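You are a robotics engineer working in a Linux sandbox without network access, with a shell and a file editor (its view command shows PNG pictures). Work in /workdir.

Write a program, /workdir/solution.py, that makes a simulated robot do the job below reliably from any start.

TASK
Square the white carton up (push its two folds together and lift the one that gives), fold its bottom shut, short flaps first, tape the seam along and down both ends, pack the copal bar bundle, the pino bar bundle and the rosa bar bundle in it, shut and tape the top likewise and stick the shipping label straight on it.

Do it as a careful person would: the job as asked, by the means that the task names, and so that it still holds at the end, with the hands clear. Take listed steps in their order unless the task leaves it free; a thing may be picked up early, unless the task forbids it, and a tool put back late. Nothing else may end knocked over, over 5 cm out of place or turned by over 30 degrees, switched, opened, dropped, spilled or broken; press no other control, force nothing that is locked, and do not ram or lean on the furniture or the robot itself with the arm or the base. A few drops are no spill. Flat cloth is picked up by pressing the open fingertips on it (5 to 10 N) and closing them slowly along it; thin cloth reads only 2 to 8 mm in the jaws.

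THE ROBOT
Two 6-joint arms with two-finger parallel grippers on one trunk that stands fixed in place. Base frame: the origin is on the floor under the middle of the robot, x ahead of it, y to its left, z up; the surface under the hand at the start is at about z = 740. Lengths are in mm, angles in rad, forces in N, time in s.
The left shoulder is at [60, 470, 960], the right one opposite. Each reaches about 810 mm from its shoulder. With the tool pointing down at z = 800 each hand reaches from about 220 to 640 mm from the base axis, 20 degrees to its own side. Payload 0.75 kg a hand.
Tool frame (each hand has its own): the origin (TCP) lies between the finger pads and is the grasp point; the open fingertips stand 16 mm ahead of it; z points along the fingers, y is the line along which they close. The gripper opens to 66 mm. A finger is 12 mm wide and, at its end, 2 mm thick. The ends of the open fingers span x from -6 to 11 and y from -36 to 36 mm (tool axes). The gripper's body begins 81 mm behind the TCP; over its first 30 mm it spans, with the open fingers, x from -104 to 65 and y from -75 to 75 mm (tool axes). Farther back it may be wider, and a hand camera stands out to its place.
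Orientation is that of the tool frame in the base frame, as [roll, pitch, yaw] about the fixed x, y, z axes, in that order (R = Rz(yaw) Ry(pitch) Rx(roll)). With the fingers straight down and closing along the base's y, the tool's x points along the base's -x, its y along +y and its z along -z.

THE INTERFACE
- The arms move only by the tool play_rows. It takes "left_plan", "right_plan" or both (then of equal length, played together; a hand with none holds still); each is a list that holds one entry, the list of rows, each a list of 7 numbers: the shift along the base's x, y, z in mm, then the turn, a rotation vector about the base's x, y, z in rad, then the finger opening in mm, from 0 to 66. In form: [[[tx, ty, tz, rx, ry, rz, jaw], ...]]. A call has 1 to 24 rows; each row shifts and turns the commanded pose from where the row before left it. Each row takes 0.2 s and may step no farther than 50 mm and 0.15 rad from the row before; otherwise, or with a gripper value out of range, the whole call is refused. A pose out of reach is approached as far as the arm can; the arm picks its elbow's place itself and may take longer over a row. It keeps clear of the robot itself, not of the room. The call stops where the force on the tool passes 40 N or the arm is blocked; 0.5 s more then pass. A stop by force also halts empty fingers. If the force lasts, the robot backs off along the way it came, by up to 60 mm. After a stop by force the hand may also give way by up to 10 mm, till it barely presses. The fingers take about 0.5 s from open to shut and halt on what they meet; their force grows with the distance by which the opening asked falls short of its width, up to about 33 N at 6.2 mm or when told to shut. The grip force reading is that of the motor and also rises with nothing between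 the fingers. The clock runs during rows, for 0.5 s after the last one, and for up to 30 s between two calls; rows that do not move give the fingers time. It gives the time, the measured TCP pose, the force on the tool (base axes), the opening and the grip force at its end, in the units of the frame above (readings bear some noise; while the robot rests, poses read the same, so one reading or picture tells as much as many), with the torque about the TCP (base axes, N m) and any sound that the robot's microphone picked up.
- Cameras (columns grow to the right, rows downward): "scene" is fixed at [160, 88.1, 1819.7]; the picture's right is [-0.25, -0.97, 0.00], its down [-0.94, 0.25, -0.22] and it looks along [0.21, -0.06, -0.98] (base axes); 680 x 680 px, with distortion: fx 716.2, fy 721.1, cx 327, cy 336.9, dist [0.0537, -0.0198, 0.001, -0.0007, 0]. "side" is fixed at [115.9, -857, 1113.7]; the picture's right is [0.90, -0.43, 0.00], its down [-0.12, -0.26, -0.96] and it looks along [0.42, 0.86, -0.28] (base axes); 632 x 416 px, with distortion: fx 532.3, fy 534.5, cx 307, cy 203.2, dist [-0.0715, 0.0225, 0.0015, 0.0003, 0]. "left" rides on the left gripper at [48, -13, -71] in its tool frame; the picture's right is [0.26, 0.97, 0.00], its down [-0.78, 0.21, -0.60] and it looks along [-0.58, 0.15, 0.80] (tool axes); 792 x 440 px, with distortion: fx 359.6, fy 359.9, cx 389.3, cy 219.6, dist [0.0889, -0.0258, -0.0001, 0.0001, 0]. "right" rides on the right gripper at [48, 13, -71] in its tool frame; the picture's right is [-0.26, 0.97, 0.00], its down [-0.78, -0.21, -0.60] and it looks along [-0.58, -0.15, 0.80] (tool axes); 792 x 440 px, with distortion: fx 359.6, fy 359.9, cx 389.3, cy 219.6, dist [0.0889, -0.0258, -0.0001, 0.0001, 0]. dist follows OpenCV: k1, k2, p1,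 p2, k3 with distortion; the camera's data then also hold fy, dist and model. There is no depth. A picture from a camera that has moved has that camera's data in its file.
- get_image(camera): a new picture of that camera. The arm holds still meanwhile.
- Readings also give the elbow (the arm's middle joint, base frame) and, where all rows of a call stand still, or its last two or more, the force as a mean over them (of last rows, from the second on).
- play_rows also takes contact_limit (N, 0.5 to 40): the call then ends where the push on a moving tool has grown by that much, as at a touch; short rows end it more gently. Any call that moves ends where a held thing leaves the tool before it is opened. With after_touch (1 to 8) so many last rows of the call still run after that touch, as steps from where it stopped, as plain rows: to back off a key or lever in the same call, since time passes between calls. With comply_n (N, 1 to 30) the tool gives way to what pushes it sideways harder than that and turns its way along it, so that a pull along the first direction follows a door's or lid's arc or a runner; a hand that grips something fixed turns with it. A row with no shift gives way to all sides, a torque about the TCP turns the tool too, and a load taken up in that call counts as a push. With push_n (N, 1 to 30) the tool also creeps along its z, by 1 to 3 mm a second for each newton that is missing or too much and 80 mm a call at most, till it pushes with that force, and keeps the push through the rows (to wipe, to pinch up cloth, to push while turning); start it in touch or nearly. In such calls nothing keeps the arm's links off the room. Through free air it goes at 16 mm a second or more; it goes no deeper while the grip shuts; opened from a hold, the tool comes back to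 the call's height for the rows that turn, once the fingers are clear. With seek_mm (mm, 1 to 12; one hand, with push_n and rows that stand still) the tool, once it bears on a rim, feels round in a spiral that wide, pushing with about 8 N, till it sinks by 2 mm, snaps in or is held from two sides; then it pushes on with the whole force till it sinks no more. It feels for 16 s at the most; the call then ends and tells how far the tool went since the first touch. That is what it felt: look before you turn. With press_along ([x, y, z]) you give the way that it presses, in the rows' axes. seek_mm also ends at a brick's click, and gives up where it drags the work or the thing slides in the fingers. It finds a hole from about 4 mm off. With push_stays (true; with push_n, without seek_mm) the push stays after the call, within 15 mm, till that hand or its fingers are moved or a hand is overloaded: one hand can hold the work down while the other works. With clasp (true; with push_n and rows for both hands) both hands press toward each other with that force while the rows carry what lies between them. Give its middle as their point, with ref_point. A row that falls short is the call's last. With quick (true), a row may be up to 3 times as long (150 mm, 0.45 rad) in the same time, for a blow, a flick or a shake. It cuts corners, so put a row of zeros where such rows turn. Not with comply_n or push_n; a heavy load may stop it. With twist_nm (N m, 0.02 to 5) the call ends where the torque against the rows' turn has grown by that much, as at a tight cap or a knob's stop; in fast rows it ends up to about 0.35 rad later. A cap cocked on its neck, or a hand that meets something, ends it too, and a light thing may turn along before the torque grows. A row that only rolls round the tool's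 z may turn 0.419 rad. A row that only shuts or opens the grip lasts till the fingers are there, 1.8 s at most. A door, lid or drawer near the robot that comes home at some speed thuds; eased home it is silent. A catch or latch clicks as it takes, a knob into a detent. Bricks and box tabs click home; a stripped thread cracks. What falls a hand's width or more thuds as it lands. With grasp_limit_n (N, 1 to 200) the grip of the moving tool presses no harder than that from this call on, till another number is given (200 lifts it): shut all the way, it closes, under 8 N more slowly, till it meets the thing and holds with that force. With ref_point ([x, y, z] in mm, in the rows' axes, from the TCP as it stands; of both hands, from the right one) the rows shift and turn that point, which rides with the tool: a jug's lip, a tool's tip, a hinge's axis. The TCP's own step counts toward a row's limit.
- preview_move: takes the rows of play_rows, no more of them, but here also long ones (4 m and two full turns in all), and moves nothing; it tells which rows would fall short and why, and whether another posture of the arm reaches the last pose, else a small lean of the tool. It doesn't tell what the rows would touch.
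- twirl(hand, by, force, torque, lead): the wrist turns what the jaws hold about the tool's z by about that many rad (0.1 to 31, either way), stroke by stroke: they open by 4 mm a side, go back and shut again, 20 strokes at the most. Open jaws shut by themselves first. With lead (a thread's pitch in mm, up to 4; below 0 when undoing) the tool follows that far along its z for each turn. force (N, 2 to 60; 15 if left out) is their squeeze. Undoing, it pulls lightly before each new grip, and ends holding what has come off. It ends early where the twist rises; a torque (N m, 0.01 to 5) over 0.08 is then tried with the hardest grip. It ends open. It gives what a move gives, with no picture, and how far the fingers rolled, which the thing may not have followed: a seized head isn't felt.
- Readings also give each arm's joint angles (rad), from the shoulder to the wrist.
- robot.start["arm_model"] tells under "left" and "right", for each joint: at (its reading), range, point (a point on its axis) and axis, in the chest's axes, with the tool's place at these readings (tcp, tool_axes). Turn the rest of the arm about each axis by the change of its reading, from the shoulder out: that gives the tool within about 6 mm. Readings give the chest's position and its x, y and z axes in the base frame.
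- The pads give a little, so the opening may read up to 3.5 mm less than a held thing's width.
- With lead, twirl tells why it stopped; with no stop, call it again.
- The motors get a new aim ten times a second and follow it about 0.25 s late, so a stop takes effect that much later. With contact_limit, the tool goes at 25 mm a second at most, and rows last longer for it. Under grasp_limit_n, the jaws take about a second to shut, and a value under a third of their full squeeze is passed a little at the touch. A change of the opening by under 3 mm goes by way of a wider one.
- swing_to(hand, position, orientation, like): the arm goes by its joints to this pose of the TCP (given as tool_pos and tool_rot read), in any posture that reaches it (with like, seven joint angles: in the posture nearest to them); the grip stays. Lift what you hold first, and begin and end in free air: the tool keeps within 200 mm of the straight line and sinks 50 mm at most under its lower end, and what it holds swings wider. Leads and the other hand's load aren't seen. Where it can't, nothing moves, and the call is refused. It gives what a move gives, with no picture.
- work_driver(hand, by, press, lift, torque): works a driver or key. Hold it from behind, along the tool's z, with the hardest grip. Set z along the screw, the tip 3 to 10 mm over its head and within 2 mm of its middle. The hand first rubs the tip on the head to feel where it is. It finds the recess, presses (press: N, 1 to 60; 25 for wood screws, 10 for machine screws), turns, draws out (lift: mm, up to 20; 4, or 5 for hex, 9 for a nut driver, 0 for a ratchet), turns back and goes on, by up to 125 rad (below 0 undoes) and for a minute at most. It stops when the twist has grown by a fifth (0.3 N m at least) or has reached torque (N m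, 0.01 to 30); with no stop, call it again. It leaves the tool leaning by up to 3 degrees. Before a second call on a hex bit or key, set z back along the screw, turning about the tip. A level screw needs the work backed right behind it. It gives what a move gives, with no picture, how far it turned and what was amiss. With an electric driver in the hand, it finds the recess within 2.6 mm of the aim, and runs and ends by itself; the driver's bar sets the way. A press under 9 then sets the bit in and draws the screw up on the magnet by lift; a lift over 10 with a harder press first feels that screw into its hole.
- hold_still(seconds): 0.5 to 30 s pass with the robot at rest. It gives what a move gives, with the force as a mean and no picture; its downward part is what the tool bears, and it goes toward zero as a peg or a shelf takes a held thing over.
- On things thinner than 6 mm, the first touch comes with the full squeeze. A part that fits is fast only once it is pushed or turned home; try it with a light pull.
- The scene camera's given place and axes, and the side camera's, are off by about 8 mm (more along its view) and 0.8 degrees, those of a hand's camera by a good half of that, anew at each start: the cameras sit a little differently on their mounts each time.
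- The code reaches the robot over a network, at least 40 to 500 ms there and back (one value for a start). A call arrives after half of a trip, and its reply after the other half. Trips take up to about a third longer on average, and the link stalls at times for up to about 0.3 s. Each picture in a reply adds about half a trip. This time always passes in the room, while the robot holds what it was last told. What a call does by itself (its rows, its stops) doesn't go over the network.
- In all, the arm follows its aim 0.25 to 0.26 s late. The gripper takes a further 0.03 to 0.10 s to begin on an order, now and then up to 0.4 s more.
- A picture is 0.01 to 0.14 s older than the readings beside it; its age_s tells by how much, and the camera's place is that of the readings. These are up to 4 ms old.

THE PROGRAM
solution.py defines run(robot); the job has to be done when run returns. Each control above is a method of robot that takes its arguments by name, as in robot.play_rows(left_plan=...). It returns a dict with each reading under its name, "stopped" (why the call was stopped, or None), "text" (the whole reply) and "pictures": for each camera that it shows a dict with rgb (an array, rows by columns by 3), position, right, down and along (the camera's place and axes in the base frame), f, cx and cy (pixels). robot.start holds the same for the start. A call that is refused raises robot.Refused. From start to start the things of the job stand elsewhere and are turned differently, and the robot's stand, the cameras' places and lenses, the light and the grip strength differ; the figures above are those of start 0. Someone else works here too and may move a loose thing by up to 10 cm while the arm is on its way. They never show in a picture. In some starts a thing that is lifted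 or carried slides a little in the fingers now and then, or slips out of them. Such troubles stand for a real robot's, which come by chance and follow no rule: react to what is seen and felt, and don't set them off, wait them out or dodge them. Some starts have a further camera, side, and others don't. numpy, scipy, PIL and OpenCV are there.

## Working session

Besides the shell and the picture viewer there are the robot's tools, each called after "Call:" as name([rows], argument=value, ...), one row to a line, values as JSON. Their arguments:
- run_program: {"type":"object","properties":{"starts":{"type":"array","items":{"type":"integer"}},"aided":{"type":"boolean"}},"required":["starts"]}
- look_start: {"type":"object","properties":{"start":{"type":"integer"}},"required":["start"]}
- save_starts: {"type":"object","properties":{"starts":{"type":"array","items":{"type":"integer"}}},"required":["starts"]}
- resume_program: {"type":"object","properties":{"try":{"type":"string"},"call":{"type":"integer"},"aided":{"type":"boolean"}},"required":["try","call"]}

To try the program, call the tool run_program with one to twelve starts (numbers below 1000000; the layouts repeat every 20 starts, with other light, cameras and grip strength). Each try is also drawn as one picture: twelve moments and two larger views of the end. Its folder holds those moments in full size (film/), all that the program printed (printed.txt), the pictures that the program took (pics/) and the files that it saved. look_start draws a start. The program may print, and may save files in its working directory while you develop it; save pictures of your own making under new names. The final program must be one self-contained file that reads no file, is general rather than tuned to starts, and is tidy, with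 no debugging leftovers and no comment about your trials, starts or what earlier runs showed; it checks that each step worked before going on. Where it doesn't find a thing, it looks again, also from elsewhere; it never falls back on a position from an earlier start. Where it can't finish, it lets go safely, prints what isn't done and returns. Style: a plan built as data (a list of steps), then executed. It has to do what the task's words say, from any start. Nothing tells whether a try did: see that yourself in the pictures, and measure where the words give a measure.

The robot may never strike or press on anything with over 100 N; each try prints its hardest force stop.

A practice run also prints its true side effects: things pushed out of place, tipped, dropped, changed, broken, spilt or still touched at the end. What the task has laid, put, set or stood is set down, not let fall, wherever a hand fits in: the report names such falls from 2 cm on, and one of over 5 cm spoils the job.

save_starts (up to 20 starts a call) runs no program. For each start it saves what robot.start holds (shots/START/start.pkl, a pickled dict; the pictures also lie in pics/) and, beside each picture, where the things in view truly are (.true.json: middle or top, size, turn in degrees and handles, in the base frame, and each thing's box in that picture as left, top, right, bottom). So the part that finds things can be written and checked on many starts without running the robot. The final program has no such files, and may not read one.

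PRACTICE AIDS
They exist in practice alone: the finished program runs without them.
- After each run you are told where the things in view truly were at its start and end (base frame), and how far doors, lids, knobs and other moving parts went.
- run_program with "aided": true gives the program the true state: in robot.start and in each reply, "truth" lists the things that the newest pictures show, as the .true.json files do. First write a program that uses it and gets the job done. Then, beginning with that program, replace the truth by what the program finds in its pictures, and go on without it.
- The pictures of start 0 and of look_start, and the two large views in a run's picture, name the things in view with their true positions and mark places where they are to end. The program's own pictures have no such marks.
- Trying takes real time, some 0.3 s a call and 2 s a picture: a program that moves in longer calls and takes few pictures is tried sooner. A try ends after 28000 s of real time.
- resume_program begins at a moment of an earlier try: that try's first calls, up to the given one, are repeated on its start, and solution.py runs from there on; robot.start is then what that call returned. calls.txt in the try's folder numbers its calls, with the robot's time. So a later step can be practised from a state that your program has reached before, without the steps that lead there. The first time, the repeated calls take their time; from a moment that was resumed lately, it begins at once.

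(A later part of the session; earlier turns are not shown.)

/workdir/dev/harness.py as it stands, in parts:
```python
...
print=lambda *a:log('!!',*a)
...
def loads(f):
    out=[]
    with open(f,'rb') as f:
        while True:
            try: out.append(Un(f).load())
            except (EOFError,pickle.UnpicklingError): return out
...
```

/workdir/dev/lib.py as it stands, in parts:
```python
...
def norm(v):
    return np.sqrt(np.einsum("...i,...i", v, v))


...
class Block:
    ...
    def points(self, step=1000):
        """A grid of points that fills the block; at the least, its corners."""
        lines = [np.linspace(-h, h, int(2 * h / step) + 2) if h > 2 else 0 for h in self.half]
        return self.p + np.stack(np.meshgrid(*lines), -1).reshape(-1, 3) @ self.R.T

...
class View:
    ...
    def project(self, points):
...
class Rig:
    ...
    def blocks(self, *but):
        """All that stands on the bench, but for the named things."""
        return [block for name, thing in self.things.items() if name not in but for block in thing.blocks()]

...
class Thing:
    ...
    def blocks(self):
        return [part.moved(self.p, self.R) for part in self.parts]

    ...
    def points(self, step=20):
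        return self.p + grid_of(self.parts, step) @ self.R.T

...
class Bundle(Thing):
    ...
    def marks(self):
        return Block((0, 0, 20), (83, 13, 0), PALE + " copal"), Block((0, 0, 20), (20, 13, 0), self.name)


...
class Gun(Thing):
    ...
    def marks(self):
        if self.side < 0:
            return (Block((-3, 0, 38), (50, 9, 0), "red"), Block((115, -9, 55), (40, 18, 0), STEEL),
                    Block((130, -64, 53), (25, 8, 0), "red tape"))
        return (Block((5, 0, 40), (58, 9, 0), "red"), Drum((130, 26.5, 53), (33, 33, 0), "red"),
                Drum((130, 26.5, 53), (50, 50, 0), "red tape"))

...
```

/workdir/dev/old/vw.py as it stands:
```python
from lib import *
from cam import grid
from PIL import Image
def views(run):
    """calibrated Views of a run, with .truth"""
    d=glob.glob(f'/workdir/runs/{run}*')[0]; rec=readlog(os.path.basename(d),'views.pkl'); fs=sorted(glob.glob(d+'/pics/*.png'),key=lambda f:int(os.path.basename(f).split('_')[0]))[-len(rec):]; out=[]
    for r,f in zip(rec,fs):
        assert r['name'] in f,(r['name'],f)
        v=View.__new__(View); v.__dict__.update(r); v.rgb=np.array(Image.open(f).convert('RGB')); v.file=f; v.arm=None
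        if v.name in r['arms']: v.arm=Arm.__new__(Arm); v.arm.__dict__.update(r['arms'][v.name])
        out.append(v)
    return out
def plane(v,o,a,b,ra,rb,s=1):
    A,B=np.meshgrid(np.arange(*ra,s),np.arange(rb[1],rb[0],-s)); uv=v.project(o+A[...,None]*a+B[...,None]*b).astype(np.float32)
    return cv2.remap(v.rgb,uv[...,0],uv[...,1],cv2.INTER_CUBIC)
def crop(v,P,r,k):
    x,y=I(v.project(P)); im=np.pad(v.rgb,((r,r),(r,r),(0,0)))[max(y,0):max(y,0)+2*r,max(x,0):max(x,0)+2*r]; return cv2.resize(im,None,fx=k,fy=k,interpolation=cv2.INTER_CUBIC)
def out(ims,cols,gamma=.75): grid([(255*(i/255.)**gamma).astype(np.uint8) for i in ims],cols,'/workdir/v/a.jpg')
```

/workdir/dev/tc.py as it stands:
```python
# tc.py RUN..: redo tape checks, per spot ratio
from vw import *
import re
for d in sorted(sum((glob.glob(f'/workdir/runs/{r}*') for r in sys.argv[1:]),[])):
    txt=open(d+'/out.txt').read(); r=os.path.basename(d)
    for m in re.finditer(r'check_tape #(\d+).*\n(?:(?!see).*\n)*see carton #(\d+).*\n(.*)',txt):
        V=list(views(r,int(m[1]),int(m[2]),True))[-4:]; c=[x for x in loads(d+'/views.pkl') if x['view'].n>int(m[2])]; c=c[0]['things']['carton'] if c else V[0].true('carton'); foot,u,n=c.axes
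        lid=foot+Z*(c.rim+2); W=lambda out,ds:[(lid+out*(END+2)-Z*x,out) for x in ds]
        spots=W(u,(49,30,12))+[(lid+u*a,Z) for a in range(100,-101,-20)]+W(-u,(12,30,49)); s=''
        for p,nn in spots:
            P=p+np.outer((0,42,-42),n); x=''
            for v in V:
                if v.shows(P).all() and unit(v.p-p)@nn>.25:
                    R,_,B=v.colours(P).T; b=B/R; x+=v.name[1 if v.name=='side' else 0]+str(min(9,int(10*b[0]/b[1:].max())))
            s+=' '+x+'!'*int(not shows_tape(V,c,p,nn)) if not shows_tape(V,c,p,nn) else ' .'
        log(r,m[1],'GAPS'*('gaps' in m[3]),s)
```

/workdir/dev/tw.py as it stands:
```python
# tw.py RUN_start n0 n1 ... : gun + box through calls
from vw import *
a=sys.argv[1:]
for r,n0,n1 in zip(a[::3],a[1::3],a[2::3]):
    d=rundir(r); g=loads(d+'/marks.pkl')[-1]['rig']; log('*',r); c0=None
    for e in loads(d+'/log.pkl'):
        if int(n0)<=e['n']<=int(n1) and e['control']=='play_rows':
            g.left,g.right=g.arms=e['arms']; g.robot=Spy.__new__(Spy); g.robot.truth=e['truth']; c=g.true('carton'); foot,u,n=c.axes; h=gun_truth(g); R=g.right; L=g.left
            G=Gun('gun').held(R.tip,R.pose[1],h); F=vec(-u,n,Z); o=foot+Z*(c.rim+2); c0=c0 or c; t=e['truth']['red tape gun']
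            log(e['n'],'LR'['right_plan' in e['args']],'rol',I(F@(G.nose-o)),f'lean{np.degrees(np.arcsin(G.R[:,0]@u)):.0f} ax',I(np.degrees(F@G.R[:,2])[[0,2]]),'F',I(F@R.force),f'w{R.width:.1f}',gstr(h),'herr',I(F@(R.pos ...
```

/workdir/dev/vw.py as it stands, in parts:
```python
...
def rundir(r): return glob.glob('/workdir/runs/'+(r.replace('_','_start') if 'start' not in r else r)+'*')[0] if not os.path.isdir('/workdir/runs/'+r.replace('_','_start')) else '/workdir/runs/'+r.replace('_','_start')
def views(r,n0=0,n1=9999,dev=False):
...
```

```bash
cd /workdir/dev; ./f 078 170 | head -90
```

```text
* 078_start100
=33 stick_label #442 848s
see carton #464 [352 -145 -41] k90 z52 o90 f[93 90 91 90] s[7,7,7] moved[0 1 0] err[-1 0 2 0 0 2 -2 0 0]
!! The carton is packed,taped and labelled.
END [352 -145 -41] k90 z50 o90 f[90 92 90 90] low [90 90 90 90] copal[0 -48 8]/0/0 pino[0 48 8]/0/0 rosa[-1 -3 8]/0/0 label[-4 -31 100]/0/0
* 078_start101
=17 turn_over #210 388s [351 -107 -59] k-90 z114 o88 f[90 92 90 90]
see carton #231 [353 -111 -89] k88 z54 o88 f[-4 -5 -15 5] s[6,7,6] moved[2 -3 0] err[0 0 -1 0 0 -4 -5 -15 -12] BAD
see carton #236 [353 -111 -89] k88 z54 o88 f[-3 -6 -1 7] s[7,6,7] moved[0 0 0] err[-1 0 -1 0 0 -3 -6 -1 -11] BAD
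=23 pack #313 547s [349 -80 -70] k90 z50 o88 f[-46 0 -48 8]
see rosa #318 [368 297 46] s[7,3] moved[-2 -3 -1] err[-1 0 0 -1]
!!  pack the rosa bundle: the rosa bundle is not in the hand.
=23 pack #329 572s [349 -80 -69] k90 z50 o88 f[-46 0 -48 8]
LOST rosa #353 [0,0,2,1,3,0,1,0,1,0,0,0] (array([321,367,740]),50,180)
!!  pack the rosa bundle: the rosa is not to be seen.
=23 pack #362 620s
LOST rosa #386 [0,0,2,1,3,0,0,3,1,0,0,0] (array([321,367,740]),50,180)
!!  pack the rosa bundle: the rosa is not to be seen.
=23 pack #395 667s
LOST rosa #419 [0,0,3,1,2,0,2,1,0,0,0,0] (array([321,367,740]),50,180)
!!  pack the rosa bundle: the rosa is not to be seen.
see carton #428 [349 -81 -70] k90 z50 o88 f[-44 0 -46 7] s[7,6,7] moved[0 0 0] err[0 -1 0 0 0 2 0 2 -1]
!! Not done: pack the rosa bundle
END [349 -80 -69] k90 z50 o88 f[-46 0 -48 8] low [90 90 90 90] copal[-4 -48 8]/0/0 pino[-5 47 8]/0/0 rosa[-429 131 0]/-61/180 label[-174 279 75]/55/0
* 078_start102
=4 make_room #35 53s
see copal #44 [288 90 0] s[7,8] moved[4 6 0] err[3 6 -2 0] BAD
=33 stick_label #431 865s
see carton #453 [331 -189 -53] k89 z50 o89 f[92 90 92 90] s[7,8,7] moved[0 1 0] err[0 2 0 0 0 1 -2 1 0]
!! The carton is packed,taped and labelled.
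END [331 -191 -53] k90 z50 o89 f[90 92 90 90] low [90 90 90 90] copal[-1 -48 8]/-0/0 pino[-2 47 8]/-0/0 rosa[-2 0 8]/-1/0 label[1 -24 100]/-0/0
* 078_start103
=17 turn_over #269 544s [351 -111 -60] k-90 z114 o88 f[90 92 90 90]
see carton #290 [354 -119 -89] k88 z53 o89 f[-2 -1 0 3] s[7,1,1] moved[1 -8 1] err[-1 -2 -4 0 1 -2 -1 1 -12] BAD
see carton #295 [354 -119 -89] k87 z54 o89 f[-2 -1 0 5] s[7,1,1] moved[0 0 0] err[-1 -3 -3 0 1 -2 -1 1 -11] BAD
=33 stick_label #481 980s
see carton #503 [336 -188 -53] k89 z50 o88 f[90 90 92 90] s[7,7,7] moved[-1 1 0] err[0 0 0 0 0 0 -1 2 0]
!! The carton is packed,taped and labelled.
END [335 -188 -53] k90 z50 o88 f[90 92 90 90] low [90 90 90 90] copal[-11 -48 8]/-1/0 pino[-12 47 8]/0/0 rosa[-14 -2 8]/-2/0 label[-5 -31 100]/0/0
* 078_start104
=3 make_room #35 51s
see pino #43 [310 147 -20] s[8] moved[0 1 0] err[1 0 -1 0]
!!  lay the pino bundle aside: the pino bundle is not in the hand.
=33 stick_label #463 816s
see carton #485 [330 -187 -53] k89 z50 o90 f[91 90 92 90] s[7,7,7] moved[-2 1 -1] err[-1 1 0 0 1 1 -2 2 0]
!! The carton is packed,taped and labelled.
END [331 -189 -53] k90 z50 o90 f[90 92 90 90] low [90 90 90 90] copal[-6 -47 8]/0/0 pino[-7 47 8]/0/0 rosa[-3 2 8]/-3/0 label[-4 -24 100]/0/0
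* 078_start105
=33 stick_label #491 1022s
see carton #513 [350 -148 -49] k90 z51 o87 f[91 90 89 89] s[7,7,7] moved[-1 1 0] err[0 2 1 0 0 1 -2 -1 -1]
!! The carton is packed,taped and labelled.
END [350 -150 -49] k90 z50 o87 f[90 91 90 90] low [90 90 90 90] copal[-3 -48 8]/0/0 pino[-4 48 8]/0/0 rosa[4 -1 8]/0/0 label[1 -26 100]/-1/0
* 078_start110
=17 turn_over #236 494s [349 -109 -58] k-90 z114 o87 f[90 92 90 90]
see carton #257 [355 -112 -89] k88 z55 o87 f[-1 0 -1 5] s[7,3,3] moved[3 -3 0] err[-1 0 0 0 0 -1 0 0 -11] BAD
see carton #262 [355 -112 -89] k87 z57 o87 f[0 0 0 3] s[7,3,3] moved[0 0 0] err[-1 0 2 0 0 -1 0 1 -13] BAD
=33 stick_label #446 901s
see carton #468 [331 -193 -54] k89 z51 o87 f[91 90 89 90] s[7,7,7] moved[-2 3 0] err[-1 0 1 0 0 1 -2 -1 0]
!! The carton is packed,taped and labelled.
END [331 -193 -53] k90 z50 o87 f[90 91 90 90] low [90 90 90 90] copal[-1 -49 8]/0/0 pino[-3 48 8]/0/0 rosa[0 -1 8]/0/0 label[3 -28 100]/0/0
* 078_start86
=15 check_tape #202 419s
see carton #210 [338 -144 -41] k-90 z114 o88 f[89 90 88 90] s[7,8,7] moved[0 2 0] err[0 -1 0 0 -1 -1 -2 -2 0]
!!  check the tape on the bottom: the tape has gaps.
=15 check_tape #269 580s
see carton #277 [340 -143 -40] k-90 z114 o88 f[90 90 89 90] s[7,7,7] moved[2 2 0] err[0 -1 0 0 -1 -1 -2 -1 0]
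!!  check the tape on the bottom: the tape has gaps.
=17 turn_over #365 792s [366 -89 -61] k-90 z114 o89 f[90 91 90 90]
LOST carton #401 [0,2,2,2,2,2,2,2,2,1,1,1] [368 -89 -77] k90 z50 o89 f[1 0 -4 10]
!!  turn the carton over: the carton is not to be seen.
=18 bring #410 874s
!!  place the carton to pack it: there is no room for the carton.
=18 bring #419 920s
!!  place the carton to pack it: there is no room for the carton.
=18 bring #429 967s
!!  place the carton to pack it: there is no room for the carton.
=18 bring #438 1013s
!!  place the carton to pack it: there is no room for the carton.
see carton #447 [404 -237 -68] k89 z49 o87 f[-3 0 -1 5] s[7,7,7] moved[0 0 0] err[0 0 -1 0 -1 -4 0 0 -1]
!! Not done: place the carton to pack it
END [404 -237 -68] k90 z50 o89 f[1 0 -1 6] low [90 90 90 90] copal[-543 111 0]/67/0 pino[-387 73 0]/76/0 rosa[-475 68 0]/68/0 label[-359 233 75]/80/0
* 078_start96
=3 make_room #62 106s
#78 play_rows | l [340 69 798] F[-1 3 0] w0 | r [324 -503 1049] F[0 0 -2] w66
!!  lay the pino bundle aside: a move was cut short (stopped in row 1 (left hand): the held thing left the tool; the commanded pose is now the measured one).
=17 turn_over #298 534s [349 -112 -59] k-90 z114 o87 f[90 92 90 90]
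see carton #319 [354 -116 -89] k88 z50 o90 f[2 -2 -6 6] s[7,6,7] moved[3 -7 1] err[-1 1 -6 1 3 2 -2 -5 -12] BAD
see carton #324 [354 -117 -89] k89 z51 o90 f[2 -2 -4 8] s[7,6,7] moved[0 -1 0] err[-1 0 -5 0 3 1 -2 -3 -10] BAD
=33 stick_label #510 959s
see carton #532 [332 -188 -53] k90 z50 o88 f[92 90 91 91] s[8] moved[-1 1 0] err[0 1 0 0 0 1 -1 1 1]
```

```bash
cd /workdir/dev; ./f 078 170 | sed -n '/078_start97/,$p' | head -60; tail -4 ../runs/078_start99/out.txt; cat ../runs/078_start99/printed.txt | tail -3; tail -2 ../runs/078_start99/calls.txt; ls -la --time-style=full-iso ../runs/078_start99 | head; for s in 86 96 97 98 100; do tail -1 ../runs/078_start$s/out.txt; done
```

```text
* 078_start97
=17 turn_over #232 440s [353 -110 -59] k-90 z114 o87 f[90 92 90 90]
see carton #253 [354 -113 -89] k87 z56 o88 f[0 -1 -1 0] s[7,2,2] moved[-1 -2 0] err[-2 0 1 0 1 0 -1 0 -18] BAD
see carton #258 [354 -113 -89] k87 z57 o88 f[1 -1 -1 2] s[7,5,7] moved[0 0 0] err[-2 0 2 0 1 1 -1 0 -16] BAD
=31 check_tape #433 805s
see carton #439 [358 -153 -49] k90 z51 o88 f[88 90 90 90] s[8] moved[0 0 0] err[0 -1 1 0 0 -2 -2 0 0]
!!  check the tape on the top: the tape has gaps.
=33 stick_label #504 948s
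see carton #526 [358 -152 -49] k89 z50 o88 f[89 90 89 90] s[8] moved[0 1 0] err[0 -1 0 0 0 -1 -2 -1 0]
!! The carton is packed,taped and labelled.
END [358 -150 -49] k90 z50 o87 f[90 92 90 90] low [90 90 90 90] copal[6 -48 8]/1/0 pino[2 47 8]/-0/0 rosa[-2 -1 8]/-0/0 label[1 -31 100]/-0/0
* 078_start98
=15 check_tape #232 431s
see carton #240 [301 -43 -52] k-90 z115 o87 f[91 90 90 90] s[1,2,2,3,3] moved[-42 109 -10] err[-2 0 1 0 -1 1 -2 0 0]
!!  check the tape on the bottom: the tape has gaps.
=13 tape_seam #292 549s [356 -148 -43] k-90 z114 o88 f[90 92 90 90]
grip gun #300 meant[44 0 -16]/51.0/0.0/t0 seen[48 0 -22]/50.2/0.0/t-1 true[50 -1 -18]/50.0/-0.6/t-1 s[6] w21.8 roller err[2 -3 3]
!!  tape the bottom: the tape does not stick.
=15 check_tape #399 786s
see carton #407 [355 -148 -41] k-89 z114 o88 f[91 90 91 90] s[8] moved[0 -2 1] err[-1 0 0 0 1 0 -2 0 0]
!!  check the tape on the bottom: the tape has gaps.
=12 take_gun #427 845s [356 -147 -41] k-90 z114 o87 f[90 92 90 90]
#439 play_rows | l [328 -129 911] F[0 -1 3] w54 | r [450 -530 960] F[0 0 0] w0
!!  take the tape gun for the bottom: a move was cut short (stopped in row 16 (right hand): the held thing left the tool; the commanded pose is now the measured one).
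=8 return_gun #451 893s [360 -146 -42] k-90 z114 o87 f[90 92 90 90]
#466 play_rows | l [266 34 1058] F[0 2 -2] w64 | r [558 -514 1004] F[3 0 1] w0
!!  have the tape gun ready for the bottom: a move was cut short (stopped in row 6 (right hand): the held thing left the tool; the commanded pose is now the measured one)
=8 return_gun #477 941s
LOST gun #493 [0,0,0,0,0,0,1,0,0,0,0,0] (array([457,-430,767]),-65,90)
!!  have the tape gun ready for the bottom: the gun is not to be seen.
=8 return_gun #502 991s
LOST gun #518 [0,0,0,0,0,0,1,0,0,0,0,0] (array([457,-430,767]),-65,90)
!!  have the tape gun ready for the bottom: the gun is not to be seen.
=8 return_gun #527 1041s
LOST gun #543 [0,0,0,0,0,0,1,0,0,0,0,0] (array([457,-430,767]),-65,90)
!!  have the tape gun ready for the bottom: the gun is not to be seen.
see carton #552 [360 -145 -42] k-90 z114 o87 f[92 90 93 91] s[7,7,7] moved[0 0 0] err[0 1 0 0 0 2 -2 2 1]
!! Not done: have the tape gun ready for the bottom
END [360 -146 -42] k-90 z114 o87 f[90 92 90 90] low [2 0 -1 0] copal[-292 446 0]/42/0 pino[-188 420 0]/67/0 rosa[-271 291 0]/-73/0 label[-104 346 75]/38/0
* 078_start99
=3 make_room #35 53s
see pino #43 [334 89 -3] s[8] moved[0 -3 -2] err[-1 -2 -1 -2]
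!!  lay the pino bundle aside: the pino bundle is not in the hand.
see carton #123 [396 -146 -88] s[9,9] moved[1 6 -4] err[0 0 1 -1]
=6 square_up #123 183s [396 -146 -88]
see carton #129 [396 -147 -88] s[9,9] moved[-1 -1 0] err[-1 -1 1 -1]
floors {'l': -3.8,'r': 1.1}
154 235.6 s get_image
155 235.9 s get_image
total 2788
drwxr-xr-x   4 agent agent    4096 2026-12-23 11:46:11.100366438 +0000 .
drwxr-xr-x 208 agent agent   12288 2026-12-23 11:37:24.056347175 +0000 ..
-rw-r--r--   1 agent agent    3270 1970-01-01 00:00:00.000000000 +0000 calls.txt
drwxr-xr-x   2 agent agent    4096 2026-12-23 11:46:11.036366436 +0000 film
-rw-r--r--   1 agent agent 1060891 1970-01-01 00:00:00.000000000 +0000 film.png
-rw-r--r--   1 agent agent  589553 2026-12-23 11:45:33.300544203 +0000 log.pkl
-rw-r--r--   1 agent agent  478787 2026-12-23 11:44:15.448362211 +0000 marks.pkl
-rw-r--r--   1 agent agent    1686 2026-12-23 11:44:34.296878710 +0000 out.txt
drwxr-xr-x   2 agent agent    4096 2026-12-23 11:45:39.899570119 +0000 pics
END #447 1059s real 2006 cpu 303
END #535 1020s real 1852 cpu 129
END #529 1011s real 1811 cpu 80
END #552 1092s real 1944 cpu 130
END #467 909s real 1629 cpu 85
```

```bash
cd /workdir/dev; export OMP_NUM_THREADS=1; python3 tl.py 078 2>&1 | sed 's/ [0-9]*r\[/ [/g' | cut -c5-235; python3 tc.py 078_start86 078_start97 078_start98 2>&1 | cut -c1-200
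```

```text
00 175 ok [44 -1 -16]/47.8/-0.3/t-2 e[2 -2 2] [-142 0 -50]-53 [-122 0 -24]-66~ [-94 -1 12]-16~~ [-46 0 12]-13~ [121 -6 4]47~~~ [120 -5 -31]76~ [120 -7 -53]75~ [130 -5 -43]21S [189 -4 53]3
00 406 ok [41 -1 -15]/49.6/-0.5/t-1 e[2 -2 3] [-141 -1 -53]-53 [-122 -5 -25]-66~~~S [-93 -9 10]-16~~ [-44 -5 11]-13~ [124 -12 0]47~~~ [121 -12 -31]66~ [121 -11 -48]65~~S [130 -12 -45]20S [189 -12 54]2
01 156 ok [43 -2 -20]/50.2/-0.6/t-1 e[2 -1 4] [-141 -1 -48]-53 [-122 1 -20]-66~~ [-93 -3 12]-16~ [-47 -2 12]-12~ [123 -1 5]47~~~ [120 0 -30]75~ [119 -1 -55]74~ [128 -1 -41]20S [189 4 57]2
02 176 ok [47 0 -15]/51.1/-0.1/t-1 e[1 -1 2] [-138 4 -49]-53 [-122 1 -26]-64~~ [-90 2 12]-16~~ [-45 1 11]-13~ [120 -7 6]47~~~ [121 -3 -32]74~ [120 0 -54]74~ [128 1 -44]20 [190 -2 55]3S
02 398 ok [46 -1 -17]/51.3/-0.3/t1 e[1 -1 3] [-137 2 -48]-53 [-122 0 -25]-64~~~~S [-92 0 11]-16~~ [-42 -1 11]-13~ [124 -2 5]47~~~ [120 2 -28]69~ [120 -1 -48]69~~S [131 0 -44]20 [189 -3 56]3S
03 212 ok [47 -2 -20]/50.6/-0.6/t2 e[2 2 2] [-138 3 -42]-54 [-122 0 -20]-65~~ [-94 -2 14]-16~ [-46 -4 13]-13~ [123 -9 6]46~~~ [120 -3 -25]75~ [120 -3 -49]75~ [129 -3 -41]21 [193 -3 59]3S
03 445 ok [44 -2 -18]/51.5/-0.5/t0 e[2 2 1] [-139 3 -47]-54 [-121 1 -21]-66~~ [-92 -1 10]-16~ [-44 0 12]-14~ [118 -4 6]46~~~ [121 1 -28]68~~ [122 -2 -47]68~ [131 -1 -43]20~S [191 -5 57]2S
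04 207 ok [43 -1 -19]/50.8/-0.2/t-2 e[1 -1 6] [-138 1 -48]-53 [-122 1 -28]-64~~ [-90 1 13]-16~~ [-45 7 12]-13~ [125 -1 4]46~~~ [120 4 -31]75~ [120 7 -58]73~ [129 5 -43]20 [194 5 56]2S
04 430 ok [43 0 -16]/47.7/-0.4/t-2 e[1 -2 3] [-136 4 -50]-53 [-122 -2 -30]-63~~~S [-90 0 10]-16~~ [-43 2 11]-13~ [124 -1 4]47~~~ [119 1 -26]70~ [120 2 -45]69~ [130 1 -43]21~S [189 0 56]3
05 211 ok [43 0 -18]/50.6/0.2/t0 e[1 -1 1] [-135 2 -50]-53 [-122 -2 -28]-64~ [-85 -3 13]-17~~ [-41 -5 11]-13~ [121 -5 4]48~~~ [119 -1 -30]77~ [121 -3 -58]74~ [128 0 -43]21S [186 -2 52]4
05 455 ok [40 0 -15]/52.0/0.0/t0 e[2 -2 3] [-136 2 -51]-53 [-122 4 -33]-63~~S [-86 4 12]-17~~ [-39 1 11]-13~ [126 -9 2]47~~~ [120 -2 -30]67~ [120 -4 -50]66~~S [130 -5 -46]21~ [191 -6 51]3S
10 177 ok [43 -1 -13]/51.2/-0.7/t-2 e[1 -1 1] [-138 2 -47]-54 [-122 0 -21]-66~~ [-95 0 12]-15~~ [-43 -4 13]-14~ [120 -5 5]48~~~ [119 -3 -32]75~ [119 -4 -58]74~ [130 -5 -43]20 [190 -8 57]2S
10 410 ok [45 -2 -16]/50.2/-0.7/t0 e[0 0 2] [-135 1 -49]-53 [-122 2 -26]-64~~ [-94 1 11]-15~~ [-43 1 12]-13~ [120 -3 2]47~~~ [121 -1 -28]69~ [121 -1 -49]69~~S [131 -1 -44]20 [192 0 56]2S
86 174 GAPS [42 -1 -19]/49.1/-0.8/t-1 e[1 0 2] [-140 0 -49]-53 [-122 2 -29]-63~~ [-92 4 11]-16~ [-42 6 12]-14~ [125 -3 3]46~~~ [122 3 -46]71 [120 -1 -69]70 [137 3 -47]17 [196 13 53]-0S
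86 241 GAPS [41 -1 -19]/51.8/-0.6/t-0 e[1 -1 -1] [-138 -3 -52]-53 [-122 -4 -42]-60~ [-79 4 11]-19~~ [-29 2 12]-17~ [125 -3 1]46~~~ [121 0 -45]71~ [119 -1 -71]71 [133 -1 -46]18 [198 6 56]-0S
86 308 ok [39 -1 -17]/51.2/-0.8/t-1 e[2 0 3] [-140 -3 -53]-53 [-121 -1 -42]-61~ [-80 -3 12]-20~~~~ [-29 2 12]-18~ [125 -6 0]46~~~ [122 0 -47]71~ [120 0 -70]70 [135 2 -46]17 [200 -1 53]-1S
96 241 ok [47 0 -13]/49.7/0.1/t1 e[2 -4 2] [-140 0 -49]-53 [-122 4 -23]-65~~ [-94 -3 12]-16~~ [-48 0 12]-13~ [122 -4 8]47~~~ [121 2 -27]76~ [120 2 -49]75~ [126 3 -43]22S [191 5 57]3
96 474 ok [44 0 -15]/49.8/0.0/t2 e[1 -3 3] [-140 -3 -49]-52 [-122 1 -21]-65~~ [-94 -2 12]-15~ [-47 -6 12]-12~ [123 -5 8]47~~~ [121 -3 -24]70~~ [120 -3 -41]70~ [128 0 -41]21~S [191 -1 57]3
97 177 ok [40 -1 -17]/50.9/-0.1/t1 e[0 -1 5] [-138 5 -50]-54 [-122 3 -33]-64~ [-90 4 12]-17~~ [-42 2 12]-14~ [121 -4 6]47~~~ [119 -4 -32]74~ [120 -4 -61]72~ [130 -1 -42]19 [191 4 56]1S
97 406 GAPS [45 -2 -19]/48.2/-0.2/t2 e[-4 -3 4] [-134 1 -50]-53 [-122 -4 -34]-63~~S [-95 -3 11]-15~~ [-38 -11 10]-14~~ [120 -21 4]46S [122 -20 -28]68 [122 -20 -48]68 [132 -26 -46]19 [191 -14 53]2
97 470 ok [46 -1 -18]/48.4/-0.1/t1 e[-2 -2 5] [-136 8 -52]-54 [-122 0 -38]-62~~S [-88 4 11]-17~~ [-42 3 10]-14~ [122 -6 4]46~~~ [122 2 -27]68~~ [120 1 -52]67~~S [131 1 -44]18~ [193 6 54]1S
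98 204 GAPS [48 0 -22]/50.1/0.1/t-1 e[2 -3 4] [-136 5 -52]-53 [-122 4 -42]-60~ [-122 -3 -14]-8~~ [-124 -32 -19]5~ [7 -98 -10]43S [-5 -101 -43]72 [-13 -107 -65]71 [6 -110 -51]19 [75 -95 44]1
98 292 ok [48 0 -22]/50.2/0.0/t-1 e[2 -3 3] [-134 4 -55]-53 [-123 -10 -57]-56 [-152 -15 -82]-43 [-124 -25 -60]-55 [-153 -24 -83]-43 [-124 -33 -60]-55 [-124 -13 -27]-7 [-124 -38 -29]6 [-142 -6 46]-11 [-230 63 57]-37 [-537 -72 -41]19
98 369 GAPS [42 0 -21]/50.6/0.0/t-1 e[2 -2 2] [-140 2 -52]-53 [-123 -2 -47]-59~ [-122 -5 -17]-8~~ [-122 -34 -22]5~ [-25 2 11]-18~S [120 -10 1]47~~ [124 -17 -50]69 [124 -21 -75]67 [140 -19 -45]16 [198 -2 53]0S
078_start86 202 GAPS . . . . . . . . . . . . . . i9l9! i9l9! i9l9!
078_start86 269 GAPS . . . . . . . . . . . . . . . . i9l9!
078_start86 336 . . . . s9i8l7r8! s9i9l9r9! s9i9l9r9! s9i9l9r9! s9i9r9! s9i9r9! s6i9r9! . i9l7r8! i8l6r8! i9l6! i9l6! i8l6!
078_start97 205 r9! r9! . . . . . . s9i9l9! s9i9l9! s9i9l9! s9i9l9! s9i9l9! s9i9l9! i9l7! i9l7! i9l6!
078_start97 433 GAPS . . . . . . . . s9i9l9r9! s9i9l9r9! s9i9l9! s9i9l9! s9i9l9! s9i9l9! i9l9! i9l9! .
078_start97 498 . . . . . . . . . . . . . . . . .
078_start98 232 GAPS . . . . s9i9l9r9! s9i9l9r9! s9i9l9r9! s9i9l9r9! s9i9l9r9! s9i9l9r9! s9i9l9r9! s9i9l9r9! s9i9l9r9! ! ! ! !
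078_start98 399 GAPS . . . . s9i9l9r9! s9i9l8r9! . . . . . . . . s8l9! s9l9! s9l9!
```

```bash
cd /workdir/dev; export OMP_NUM_THREADS=1; (python3 tw.py 078_98 212 219;  python3 tw.py 078_98 300 308; python3 tw.py 078_98 377 388; python3 tw.py 078_97 414 422; python3 tw.py 078_86 182 192) | grep -v " L rol" | sed 's/ L \[.*\] *\([~S]*\)$/ \1/' | cut -c1-150
```

```text
* 078_98
213 R rol [-136 5 -52] lean-53 ax [0 1] F [5 -3 -3] w21.8 [44 0 -16]/49.7/-0.6/t0 herr [0 -1 1] [0 0 0] box [0 0] 0 o88 
214 R rol [-122 4 -42] lean-60 ax [-2 -1] F [-1 -3 -4] w23.2 [43 -1 -16]/48.6/-6.8/t-1 herr [-1 0 1] [-1 -2 0] box [1 0] -0 o88 ~
215 R rol [-122 -3 -14] lean-8 ax [0 2] F [-5 3 -3] w23.1 [43 -1 -18]/49.6/-6.3/t-0 herr [-58 -2 -15] [2 2 0] box [1 0] 0 o88 ~~
216 R rol [-124 -32 -19] lean5 ax [-16 9] F [-8 4 -3] w27.4 [38 0 -21]/42.4/-14.2/t-14 herr [-8 -1 -12] [1 -3 2] box [1 0] -0 o88 ~
219 R rol [7 -98 -10] lean43 ax [-6 9] F [-4 -2 -4] w22.1 [31 1 -30]/40.8/4.1/t-5 herr [-59 9 132] [6 31 0] box [111 33] -10 o88 S
* 078_98
301 R rol [-134 4 -55] lean-53 ax [0 1] F [5 -3 -5] w21.8 [43 -1 -16]/49.6/-0.7/t-0 herr [0 0 -2] [0 0 0] box [0 0] 0 o88 
302 R rol [-123 -10 -57] lean-56 ax [-8 -7] F [-1 -3 -5] w25.1 [41 0 -17]/45.8/-10.8/t-9 herr [2 3 1] [-1 -2 1] box [0 0] 0 o88 
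303 R rol [-152 -15 -82] lean-43 ax [-9 -4] F [-5 4 -6] w24.8 [41 0 -17]/45.5/-9.8/t-9 herr [0 0 1] [0 -1 0] box [0 0] 0 o88 
304 R rol [-124 -25 -60] lean-55 ax [-13 -7] F [0 -2 -4] w25.5 [40 1 -18]/42.1/-11.9/t-11 herr [5 5 0] [-1 -2 1] box [0 0] 0 o88 
305 R rol [-153 -24 -83] lean-43 ax [-11 -3] F [-5 4 -5] w24.8 [39 0 -18]/43.1/-10.4/t-10 herr [0 0 1] [0 0 0] box [0 0] 0 o88 
306 R rol [-124 -33 -60] lean-55 ax [-15 -6] F [-1 -4 -3] w25.3 [39 0 -18]/40.3/-11.8/t-11 herr [6 5 0] [-1 -1 2] box [1 0] 0 o88 
307 R rol [-124 -13 -27] lean-7 ax [-1 4] F [-4 3 -3] w23.6 [39 -2 -20]/48.1/-7.8/t-1 herr [-59 -1 -24] [2 3 0] box [1 0] 0 o88 
308 R rol [-124 -38 -29] lean6 ax [-15 10] F [-8 4 -2] w27.8 [36 0 -22]/42.1/-14.8/t-13 herr [-8 0 -20] [2 -3 2] box [1 0] 0 o88 
* 078_98
378 R rol [-140 2 -52] lean-53 ax [0 1] F [5 -3 -4] w21.8 [43 0 -16]/49.8/-0.7/t-0 herr [-1 1 -3] [0 0 0] box [0 0] 0 o87 
379 R rol [-123 -2 -47] lean-59 ax [-3 -2] F [1 -4 -4] w23.8 [42 -1 -16]/48.2/-8.4/t-3 herr [4 3 0] [-1 -2 1] box [0 0] 0 o87 ~
380 R rol [-122 -5 -17] lean-8 ax [1 2] F [-3 3 -3] w23.4 [42 -1 -17]/50.7/-6.9/t-1 herr [-58 -2 -23] [2 3 0] box [1 0] 0 o87 ~~
381 R rol [-122 -34 -22] lean5 ax [-13 9] F [-8 4 -2] w27.9 [39 -1 -20]/43.4/-14.3/t-11 herr [-9 -1 -21] [2 -3 2] box [1 0] 0 o87 ~
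382 R rol [-25 2 11] lean-18 ax [3 1] F [-3 4 5] w22.9 [39 -2 -22]/50.6/4.6/t1 herr [6 2 -5] [1 2 0] box [1 0] 0 o87 ~S
385 R rol [120 -10 1] lean47 ax [1 1] F [-5 -3 -6] w21.8 [38 -1 -27]/49.9/-0.6/t-1 herr [-60 -2 131] [0 32 0] box [1 0] -0 o87 ~~
386 R rol [124 -17 -50] lean69 ax [9 -5] F [7 4 -6] w23.2 [38 -2 -27]/44.8/6.5/t5 herr [-5 5 17] [-1 1 -2] box [1 0] 0 o87 
387 R rol [124 -21 -75] lean67 ax [12 -6] F [4 -2 -1] w23.6 [37 -2 -27]/42.9/7.8/t6 herr [-10 4 -5] [-1 1 -2] box [-1 -1] 1 o87 
388 R rol [140 -19 -45] lean16 ax [11 4] F [5 3 -1] w23.6 [38 -2 -26]/43.1/6.9/t5 herr [-6 0 2] [-1 1 -1] box [-1 -1] 1 o87 
* 078_97
414 R rol [-134 1 -50] lean-53 ax [0 -7] F [4 -2 -3] w21.7 [43 -2 -18]/49.6/-0.5/t0 herr [3 -2 1] [0 0 0] box [0 0] 0 o87 
415 R rol [-122 -4 -34] lean-63 ax [-3 -9] F [-2 -2 -2] w22.6 [42 -2 -18]/46.3/-4.8/t-2 herr [-1 1 2] [-1 -2 0] box [0 0] -0 o87 ~~S
416 R rol [-95 -3 11] lean-15 ax [1 -3] F [-5 3 5] w21.7 [42 -3 -17]/46.3/-0.5/t3 herr [-55 0 0] [0 4 -1] box [0 0] -0 o87 ~~
417 R rol [-38 -11 10] lean-14 ax [-1 -1] F [-3 3 4] w21.8 [42 -2 -17]/44.0/0.6/t1 herr [5 2 0] [0 2 -1] box [0 0] -0 o87 ~~
420 R rol [120 -21 4] lean46 ax [3 0] F [-4 -2 -5] w21.7 [42 -3 -18]/43.0/-0.7/t0 herr [-50 -7 111] [0 26 2] box [0 0] 0 o87 S
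421 R rol [122 -20 -28] lean68 ax [6 -2] F [10 2 -6] w21.9 [42 -3 -17]/42.0/0.9/t-0 herr [3 2 19] [-1 2 -1] box [0 0] -0 o87 
422 R rol [122 -20 -48] lean68 ax [6 -2] F [2 -3 -2] w22.1 [42 -3 -17]/41.6/1.8/t0 herr [1 3 -1] [-1 2 -1] box [0 0] -0 o87 
* 078_86
183 R rol [-140 0 -49] lean-53 ax [0 0] F [5 -3 -4] w21.7 [43 -1 -18]/49.1/-1.0/t-1 herr [1 0 -1] [0 0 0] box [0 0] 0 o89 
184 R rol [-122 2 -29] lean-63 ax [-1 0] F [-2 -1 -4] w22.8 [43 -2 -18]/49.1/-5.4/t-0 herr [3 4 1] [-1 -1 1] box [1 0] -0 o89 ~~
185 R rol [-92 4 11] lean-16 ax [3 1] F [-3 3 3] w22.0 [42 -1 -17]/49.5/-0.2/t1 herr [-54 1 -6] [1 4 -1] box [1 0] -0 o89 ~
186 R rol [-42 6 12] lean-14 ax [4 1] F [-3 3 3] w22.0 [42 -1 -16]/49.8/0.4/t3 herr [3 0 -2] [0 1 -1] box [1 0] -0 o89 ~
189 R rol [125 -3 3] lean46 ax [2 0] F [-5 -3 -6] w21.7 [43 -1 -16]/48.0/-0.4/t0 herr [-58 1 134] [0 32 -1] box [1 0] -0 o89 ~~~
190 R rol [122 3 -46] lean71 ax [1 -2] F [6 3 -6] w23.2 [40 -1 -16]/48.7/5.5/t1 herr [1 4 18] [0 1 -1] box [1 0] -0 o89 
191 R rol [120 -1 -69] lean70 ax [2 -2] F [2 -1 -1] w23.6 [40 -1 -16]/48.2/5.8/t1 herr [-5 1 -3] [-1 1 -1] box [-1 0] 0 o89 
192 R rol [137 3 -47] lean17 ax [4 -1] F [4 4 -2] w23.6 [40 -1 -17]/48.7/6.0/t2 herr [-1 1 1] [0 0 -1] box [-1 0] 0 o89 
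```

```bash
cd /workdir/dev; export OMP_NUM_THREADS=1; cat > t7.py <<'E'
from vw import *
best_=[]
for r in('078_100','078_104'):
  g=loads(rundir(r)+'/marks.pkl')[-1]['rig']; L=g.things['leaflet']; b=L.blocks()[0]
  for v in views(r):
    if v.arm:
        P=v.project(b.points()); ins=((P>0)&(P<[792,440])).all(1).mean()
        if ins>=.7 and (b.p-v.p)@v.R[:,2]>0: best_.append((norm(v.p-b.p),v.file,b,P,v))
d,f,b,P,v=min(best_,key=lambda x:x[0]); builtins.print(d,f,b.half)
x0,y0=np.maximum(P.min(0),0).astype(int); x1,y1=P.max(0).astype(int); im=v.rgb[y0:y1,x0:x1]; k=1100/im.shape[1]
Image.fromarray(cv2.resize(im,None,fx=k,fy=k,interpolation=cv2.INTER_CUBIC)).save('/workdir/v/a.jpg',quality=88)
E
python3 t7.py
```

```text
433.27320772196873 /workdir/runs/078_start104/pics/025_right.png [  1. 210. 151.]
```

View /workdir/v/a.jpg

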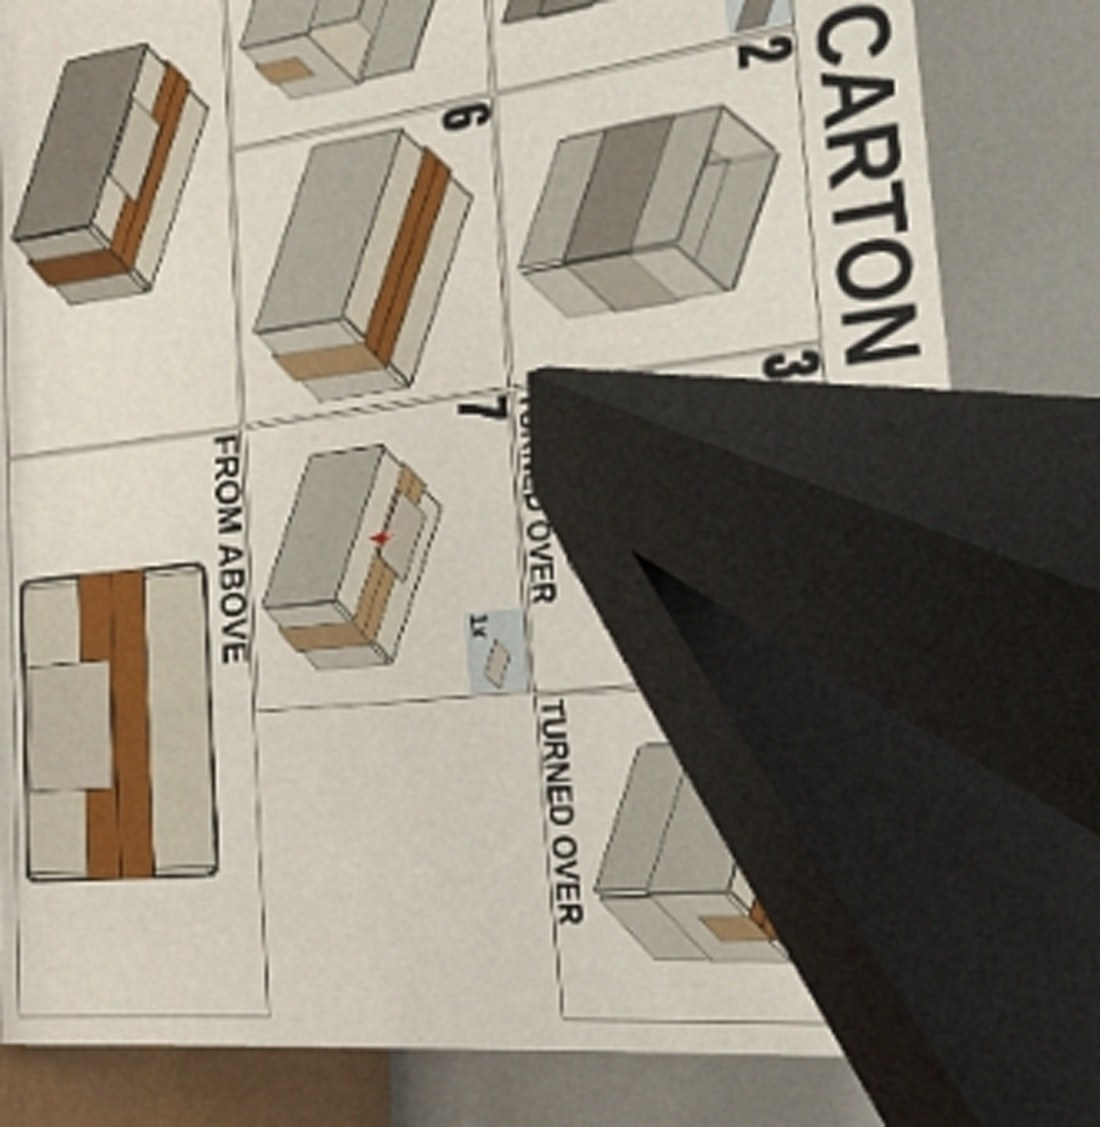

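```bash
cd /workdir/dev; grep -h "plan tape" ../runs/078*/out.txt | sort | uniq -c | sed 's/ m.*//' | awk '{$1="";print}' | sort | uniq -c; ./mk.py dev tries=1 stop=16 split=13,2 078_86:12
```

```text
      2  plan tape the seam 68 (0,-60,48)
      1  plan tape the seam 72 (-3,-45,48)
      1  plan tape the seam 72 (-5,-45,48)
      1  plan tape the seam 72 (0,-45,48)
      2  plan tape the seam 72 (0,-60,48)
      1  plan tape the seam 72 (5,-60,48)
     10  plan tape the seam 78 (0,-60,48)
      2  plan tape the seam 78 (5,-60,48)
resume 078_start86 163
23 12:12
```

Call:
resume_program(try="078_start86", call=163, aided=true)

```text
start 86: the program ran to its end; ended at 515 s after 140 calls; force stops 0; side effects: none; picture: runs/079_start86/film.png
truly, at the start (base frame, mm): white carton middle [298.0, -111.0, 742.0], turned -95.0 degrees; copal bar bundle middle [306.0, 66.0, 753.0], turned -93.0 degrees; white carton inside top [256.0, -107.0, 808.0], turned -95.0 degrees; pino bar bundle middle [328.0, 143.0, 753.0], turned -83.0 degrees; rosa bar bundle middle [290.0, 225.0, 753.0], turned -90.0 degrees; shipping label middle [487.0, 179.0, 815.0], turned -78.0 degrees; white carton left wall middle [301.0, -71.0, 748.0], turned to 2.0 degrees (shut 90.0, open 0.0); white carton left top flap middle [378.0, -77.0, 748.0], turned to 0.0 degrees (shut 90.0, open 0.0); white carton front top flap middle [379.0, -118.0, 742.0], turned to 0.0 degrees (shut 90.0, open 0.0); white carton back wall middle [287.0, -240.0, 750.0], turned to 178.0 degrees (shut 90.0, open 0.0); white carton back top flap middle [368.0, -247.0, 750.0], turned to 0.0 degrees (shut 90.0, open 0.0); white carton left bottom flap middle [224.0, -65.0, 748.0],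 turned to 0.0 degrees (shut 90.0, open 0.0); white carton front bottom flap middle [217.0, -104.0, 742.0], turned to 0.0 degrees (shut 90.0, open 0.0); white carton back bottom flap middle [206.0, -234.0, 750.0], turned to 0.0 degrees (shut 90.0, open 0.0); label feeder middle [524.0, 187.0, 777.0], turned -78.0 degrees; leaflet middle [674.0, -169.0, 873.0], turned -92.0 degrees
truly, at the end (base frame, mm): white carton middle [384.0, -96.0, 854.0], turned 139.0 degrees; copal bar bundle middle [305.0, 304.0, 753.0], turned -91.0 degrees; white carton inside top [340.0, -146.0, 896.0], turned 139.0 degrees; pino bar bundle middle [328.0, 145.0, 753.0], turned -82.0 degrees; rosa bar bundle middle [290.0, 225.0, 753.0], turned -90.0 degrees; shipping label middle [487.0, 179.0, 815.0], turned -78.0 degrees; red tape gun middle [392.0, -445.0, 769.0], turned 18.0 degrees; white carton left bottom flap middle [395.0, -194.0, 898.0], turned to 89.9 degrees (shut 90.0, open 0.0); white carton left wall middle [419.0, -217.0, 854.0], turned to 89.0 degrees (shut 90.0, open 0.0); white carton back bottom flap middle [316.0, -170.0, 902.0], turned to 90.1 degrees (shut 90.0, open 0.0); white carton back wall middle [294.0, -195.0, 854.0], turned to 91.0 degrees (shut 90.0, open 0.0); clear sliding lid middle [315.0, 718.0, 749.0], turned -90.0 degrees; white carton left top flap middle [419.0, -217.0, 777.0], turned to -0.0 degrees (shut 90.0, open 0.0); white carton front bottom flap middle [362.0, -121.0, 902.0], turned to 90.2 degrees (shut 90.0, open 0.0); white carton back top flap middle [295.0, -195.0, 773.0], turned to 1.1 degrees (shut 90.0, open 0.0); white carton right bottom flap middle [284.0, -97.0, 897.0], turned to 91.5 degrees (shut 90.0, open 0.0)
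truly, parts that move: white carton left wall turns from 90 (shut) to 0 (open) degrees: 2 at the start, 2 to 135 on the way, 89 at the end; white carton left top flap turns from 90 (shut) to 0 (open) degrees: 0 at the start, 0 to 0 on the way, -0 at the end; white carton front top flap turns from 90 (shut) to 0 (open) degrees: 0 at the start, -0.2 to 2.4 on the way, -0.1 at the end; white carton back wall turns from 90 (shut) to 0 (open) degrees: 178 at the start, 45 to 178 on the way, 91 at the end; white carton back top flap turns from 90 (shut) to 0 (open) degrees: 0 at the start, -1 to 1.2 on the way, 1.1 at the end; white carton left bottom flap turns from 90 (shut) to 0 (open) degrees: 0 at the start, -0.2 to 146.6 on the way, 89.9 at the end; white carton front bottom flap turns from 90 (shut) to 0 (open) degrees: 0 at the start, 0 to 90.2 on the way, 90.2 at the end; white carton back bottom flap turns from 90 (shut) to 0 (open) degrees: 0 at the start, -0.2 to 90.5 on the way, 90.1 at the end
```

```bash
cd /workdir/dev; export OMP_NUM_THREADS=1; grep -v heard ../runs/079_start86/out.txt | cut -c1-150 | head -12; python3 tc.py 079; python3 tw.py 079_86 185 290 | grep -v " L rol" | sed 's/ L \[.*\] *\([~S]*\)$/ \1/; s/ ax \[[^]]*\]//; s/ \[[^]]*\] box .* o[0-9]*//; s/ \[[-0-9 ]*\]\/[0-9.]*\// /' | awk '{n=$1} (n>=188&&n<=203)||(n>=231&&n<=262)' | cut -c1-110
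```

```text
=12 take_gun #163 318s [338 -143 -41] k-90 z114 o89 f[90 92 90 91]
see gun #169 [306 -491 17] s[8] moved[0 0 0] err[-1 -2 0 0]
=13 tape_seam #175 345s [337 -143 -41] k-90 z114 o89 f[90 92 90 90]
plan tape the seam 78 (0,-60,48) m30
grip gun #203 meant[44 0 -16]/51.0/0.0/t0 seen[40 -1 -16]/54.0/-0.5/t-0 true[40 -1 -14]/54.1/-1.1/t-1 s[5] w21.7 roller err[0 -2 1]
=14 return_gun #283 466s [337 -142 -41] k-90 z114 o89 f[90 92 90 90]
see gun #292 [308 -489 18] s[8] moved[2 2 1] err[0 -3 0 0]
=15 check_tape #292 487s
see carton #300 [337 -143 -41] k-90 z114 o89 f[89 90 88 90] s[7,8,7] moved[-1 2 0] err[1 -1 0 0 0 -1 -2 -2 0]
!! The carton is packed,taped and labelled.
END [337 -142 -41] k-90 z114 o89 f[90 92 90 90] low [0 0 1 0] copal[-323 314 0]/40/0 pino[-201 211 0]/49/0 rosa[-282 245 0]/41/0 label[-104 341 75]/53
END #303 515s real 823 cpu 5
079_start86 292 . . . . . . . . . . . . . . . . .
188 R rol [-97 -10 40] lean-31 F [1 -2 -5] w21.7 -0.7/t-3 herr [-46 -97 -41] 
189 R rol [-96 -12 37] lean-29 F [1 -3 -6] w21.7 -0.4/t-2 herr [-43 -86 -37] 
190 R rol [-93 -18 34] lean-27 F [1 -2 -5] w21.7 -0.7/t-3 herr [-38 -74 -33] 
191 R rol [-97 -18 30] lean-23 F [1 -2 -6] w21.7 -0.7/t0 herr [-33 -63 -28] 
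192 R rol [-103 -18 28] lean-19 F [1 -1 -5] w21.7 -1.0/t-0 herr [-29 -52 -22] 
193 R rol [-107 -16 27] lean-15 F [0 -2 -5] w21.7 -0.5/t-2 herr [-23 -40 -18] 
194 R rol [-119 -11 24] lean-9 F [1 -2 -5] w21.7 -0.9/t-0 herr [-16 -29 -13] 
195 R rol [-128 -8 23] lean-5 F [1 -2 -6] w21.7 -0.5/t-1 herr [-11 -20 -9] 
196 R rol [-142 5 24] lean1 F [1 -2 -4] w21.7 -1.2/t2 herr [-4 -8 -4] 
197 R rol [-152 13 26] lean5 F [0 -2 -6] w21.7 -0.4/t2 herr [2 -1 -1] 
231 R rol [-55 2 12] lean-16 F [-3 5 3] w22.0 1.9/t-3 herr [-16 2 -3] ~
232 R rol [-40 5 12] lean-15 F [-3 4 4] w22.0 1.7/t-1 herr [3 2 -2] 
233 R rol [-40 5 12] lean-15 F [-3 3 3] w22.0 1.7/t-1 herr [3 2 -2] 
241 R rol [-21 4 12] lean-15 F [-2 4 3] w22.0 1.8/t-1 herr [-417 5 170] ~
242 R rol [-5 11 12] lean-15 F [-1 3 3] w22.0 1.9/t3 herr [-400 7 170] ~
243 R rol [10 2 12] lean-15 F [-2 3 4] w22.0 1.5/t-3 herr [-384 6 170] ~
244 R rol [29 5 12] lean-15 F [-2 3 5] w22.0 2.0/t-1 herr [-366 5 170] ~
245 R rol [48 9 13] lean-6 F [1 0 -2] w22.0 2.0/t1 herr [-317 6 181] ~
246 R rol [66 1 12] lean4 F [0 -2 2] w22.0 1.6/t-2 herr [-263 2 187] ~
247 R rol [72 1 13] lean16 F [-1 -2 1] w21.7 -0.5/t1 herr [-214 3 187] 
248 R rol [85 0 14] lean26 F [-2 -2 1] w21.7 -1.3/t1 herr [-164 2 180] ~
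249 R rol [91 1 13] lean30 F [-2 -2 0] w21.7 -1.1/t0 herr [-142 2 174] 
250 R rol [99 0 14] lean34 F [-3 -3 0] w21.7 -1.5/t-0 herr [-120 -1 168] 
251 R rol [118 -3 2] lean38 F [-3 -3 -6] w22.0 -0.5/t1 herr [-89 -2 151] 
252 R rol [124 0 5] lean46 F [-4 -3 -6] w21.7 -0.1/t0 herr [-59 0 138] 
253 R rol [128 0 7] lean54 F [-4 -4 -5] w21.7 -0.3/t-0 herr [-31 1 120] 
254 R rol [130 3 -5] lean62 F [-5 -4 -5] w22.0 1.2/t-1 herr [-9 0 86] 
255 R rol [130 3 -15] lean71 F [-6 -3 -5] w22.0 0.9/t-1 herr [8 -1 48] 
256 R rol [127 3 -20] lean74 F [6 3 -5] w22.0 1.5/t-1 herr [12 1 32] 
257 R rol [121 7 -21] lean75 F [8 5 -6] w22.0 1.5/t-1 herr [5 4 29] 
258 R rol [121 6 -32] lean71 F [9 4 -5] w22.8 4.7/t-1 herr [0 4 30] 
259 R rol [120 5 -36] lean71 F [-3 -4 -4] w23.2 4.9/t-1 herr [-1 5 27] ~
260 R rol [121 4 -33] lean72 F [-6 -3 -4] w23.2 5.3/t-0 herr [1 5 26] 
261 R rol [128 3 -32] lean73 F [-7 -4 -3] w23.2 4.5/t-1 herr [9 2 26] 
262 R rol [130 4 -42] lean72 F [6 4 -5] w23.2 5.2/t-1 herr [10 2 18] 
```

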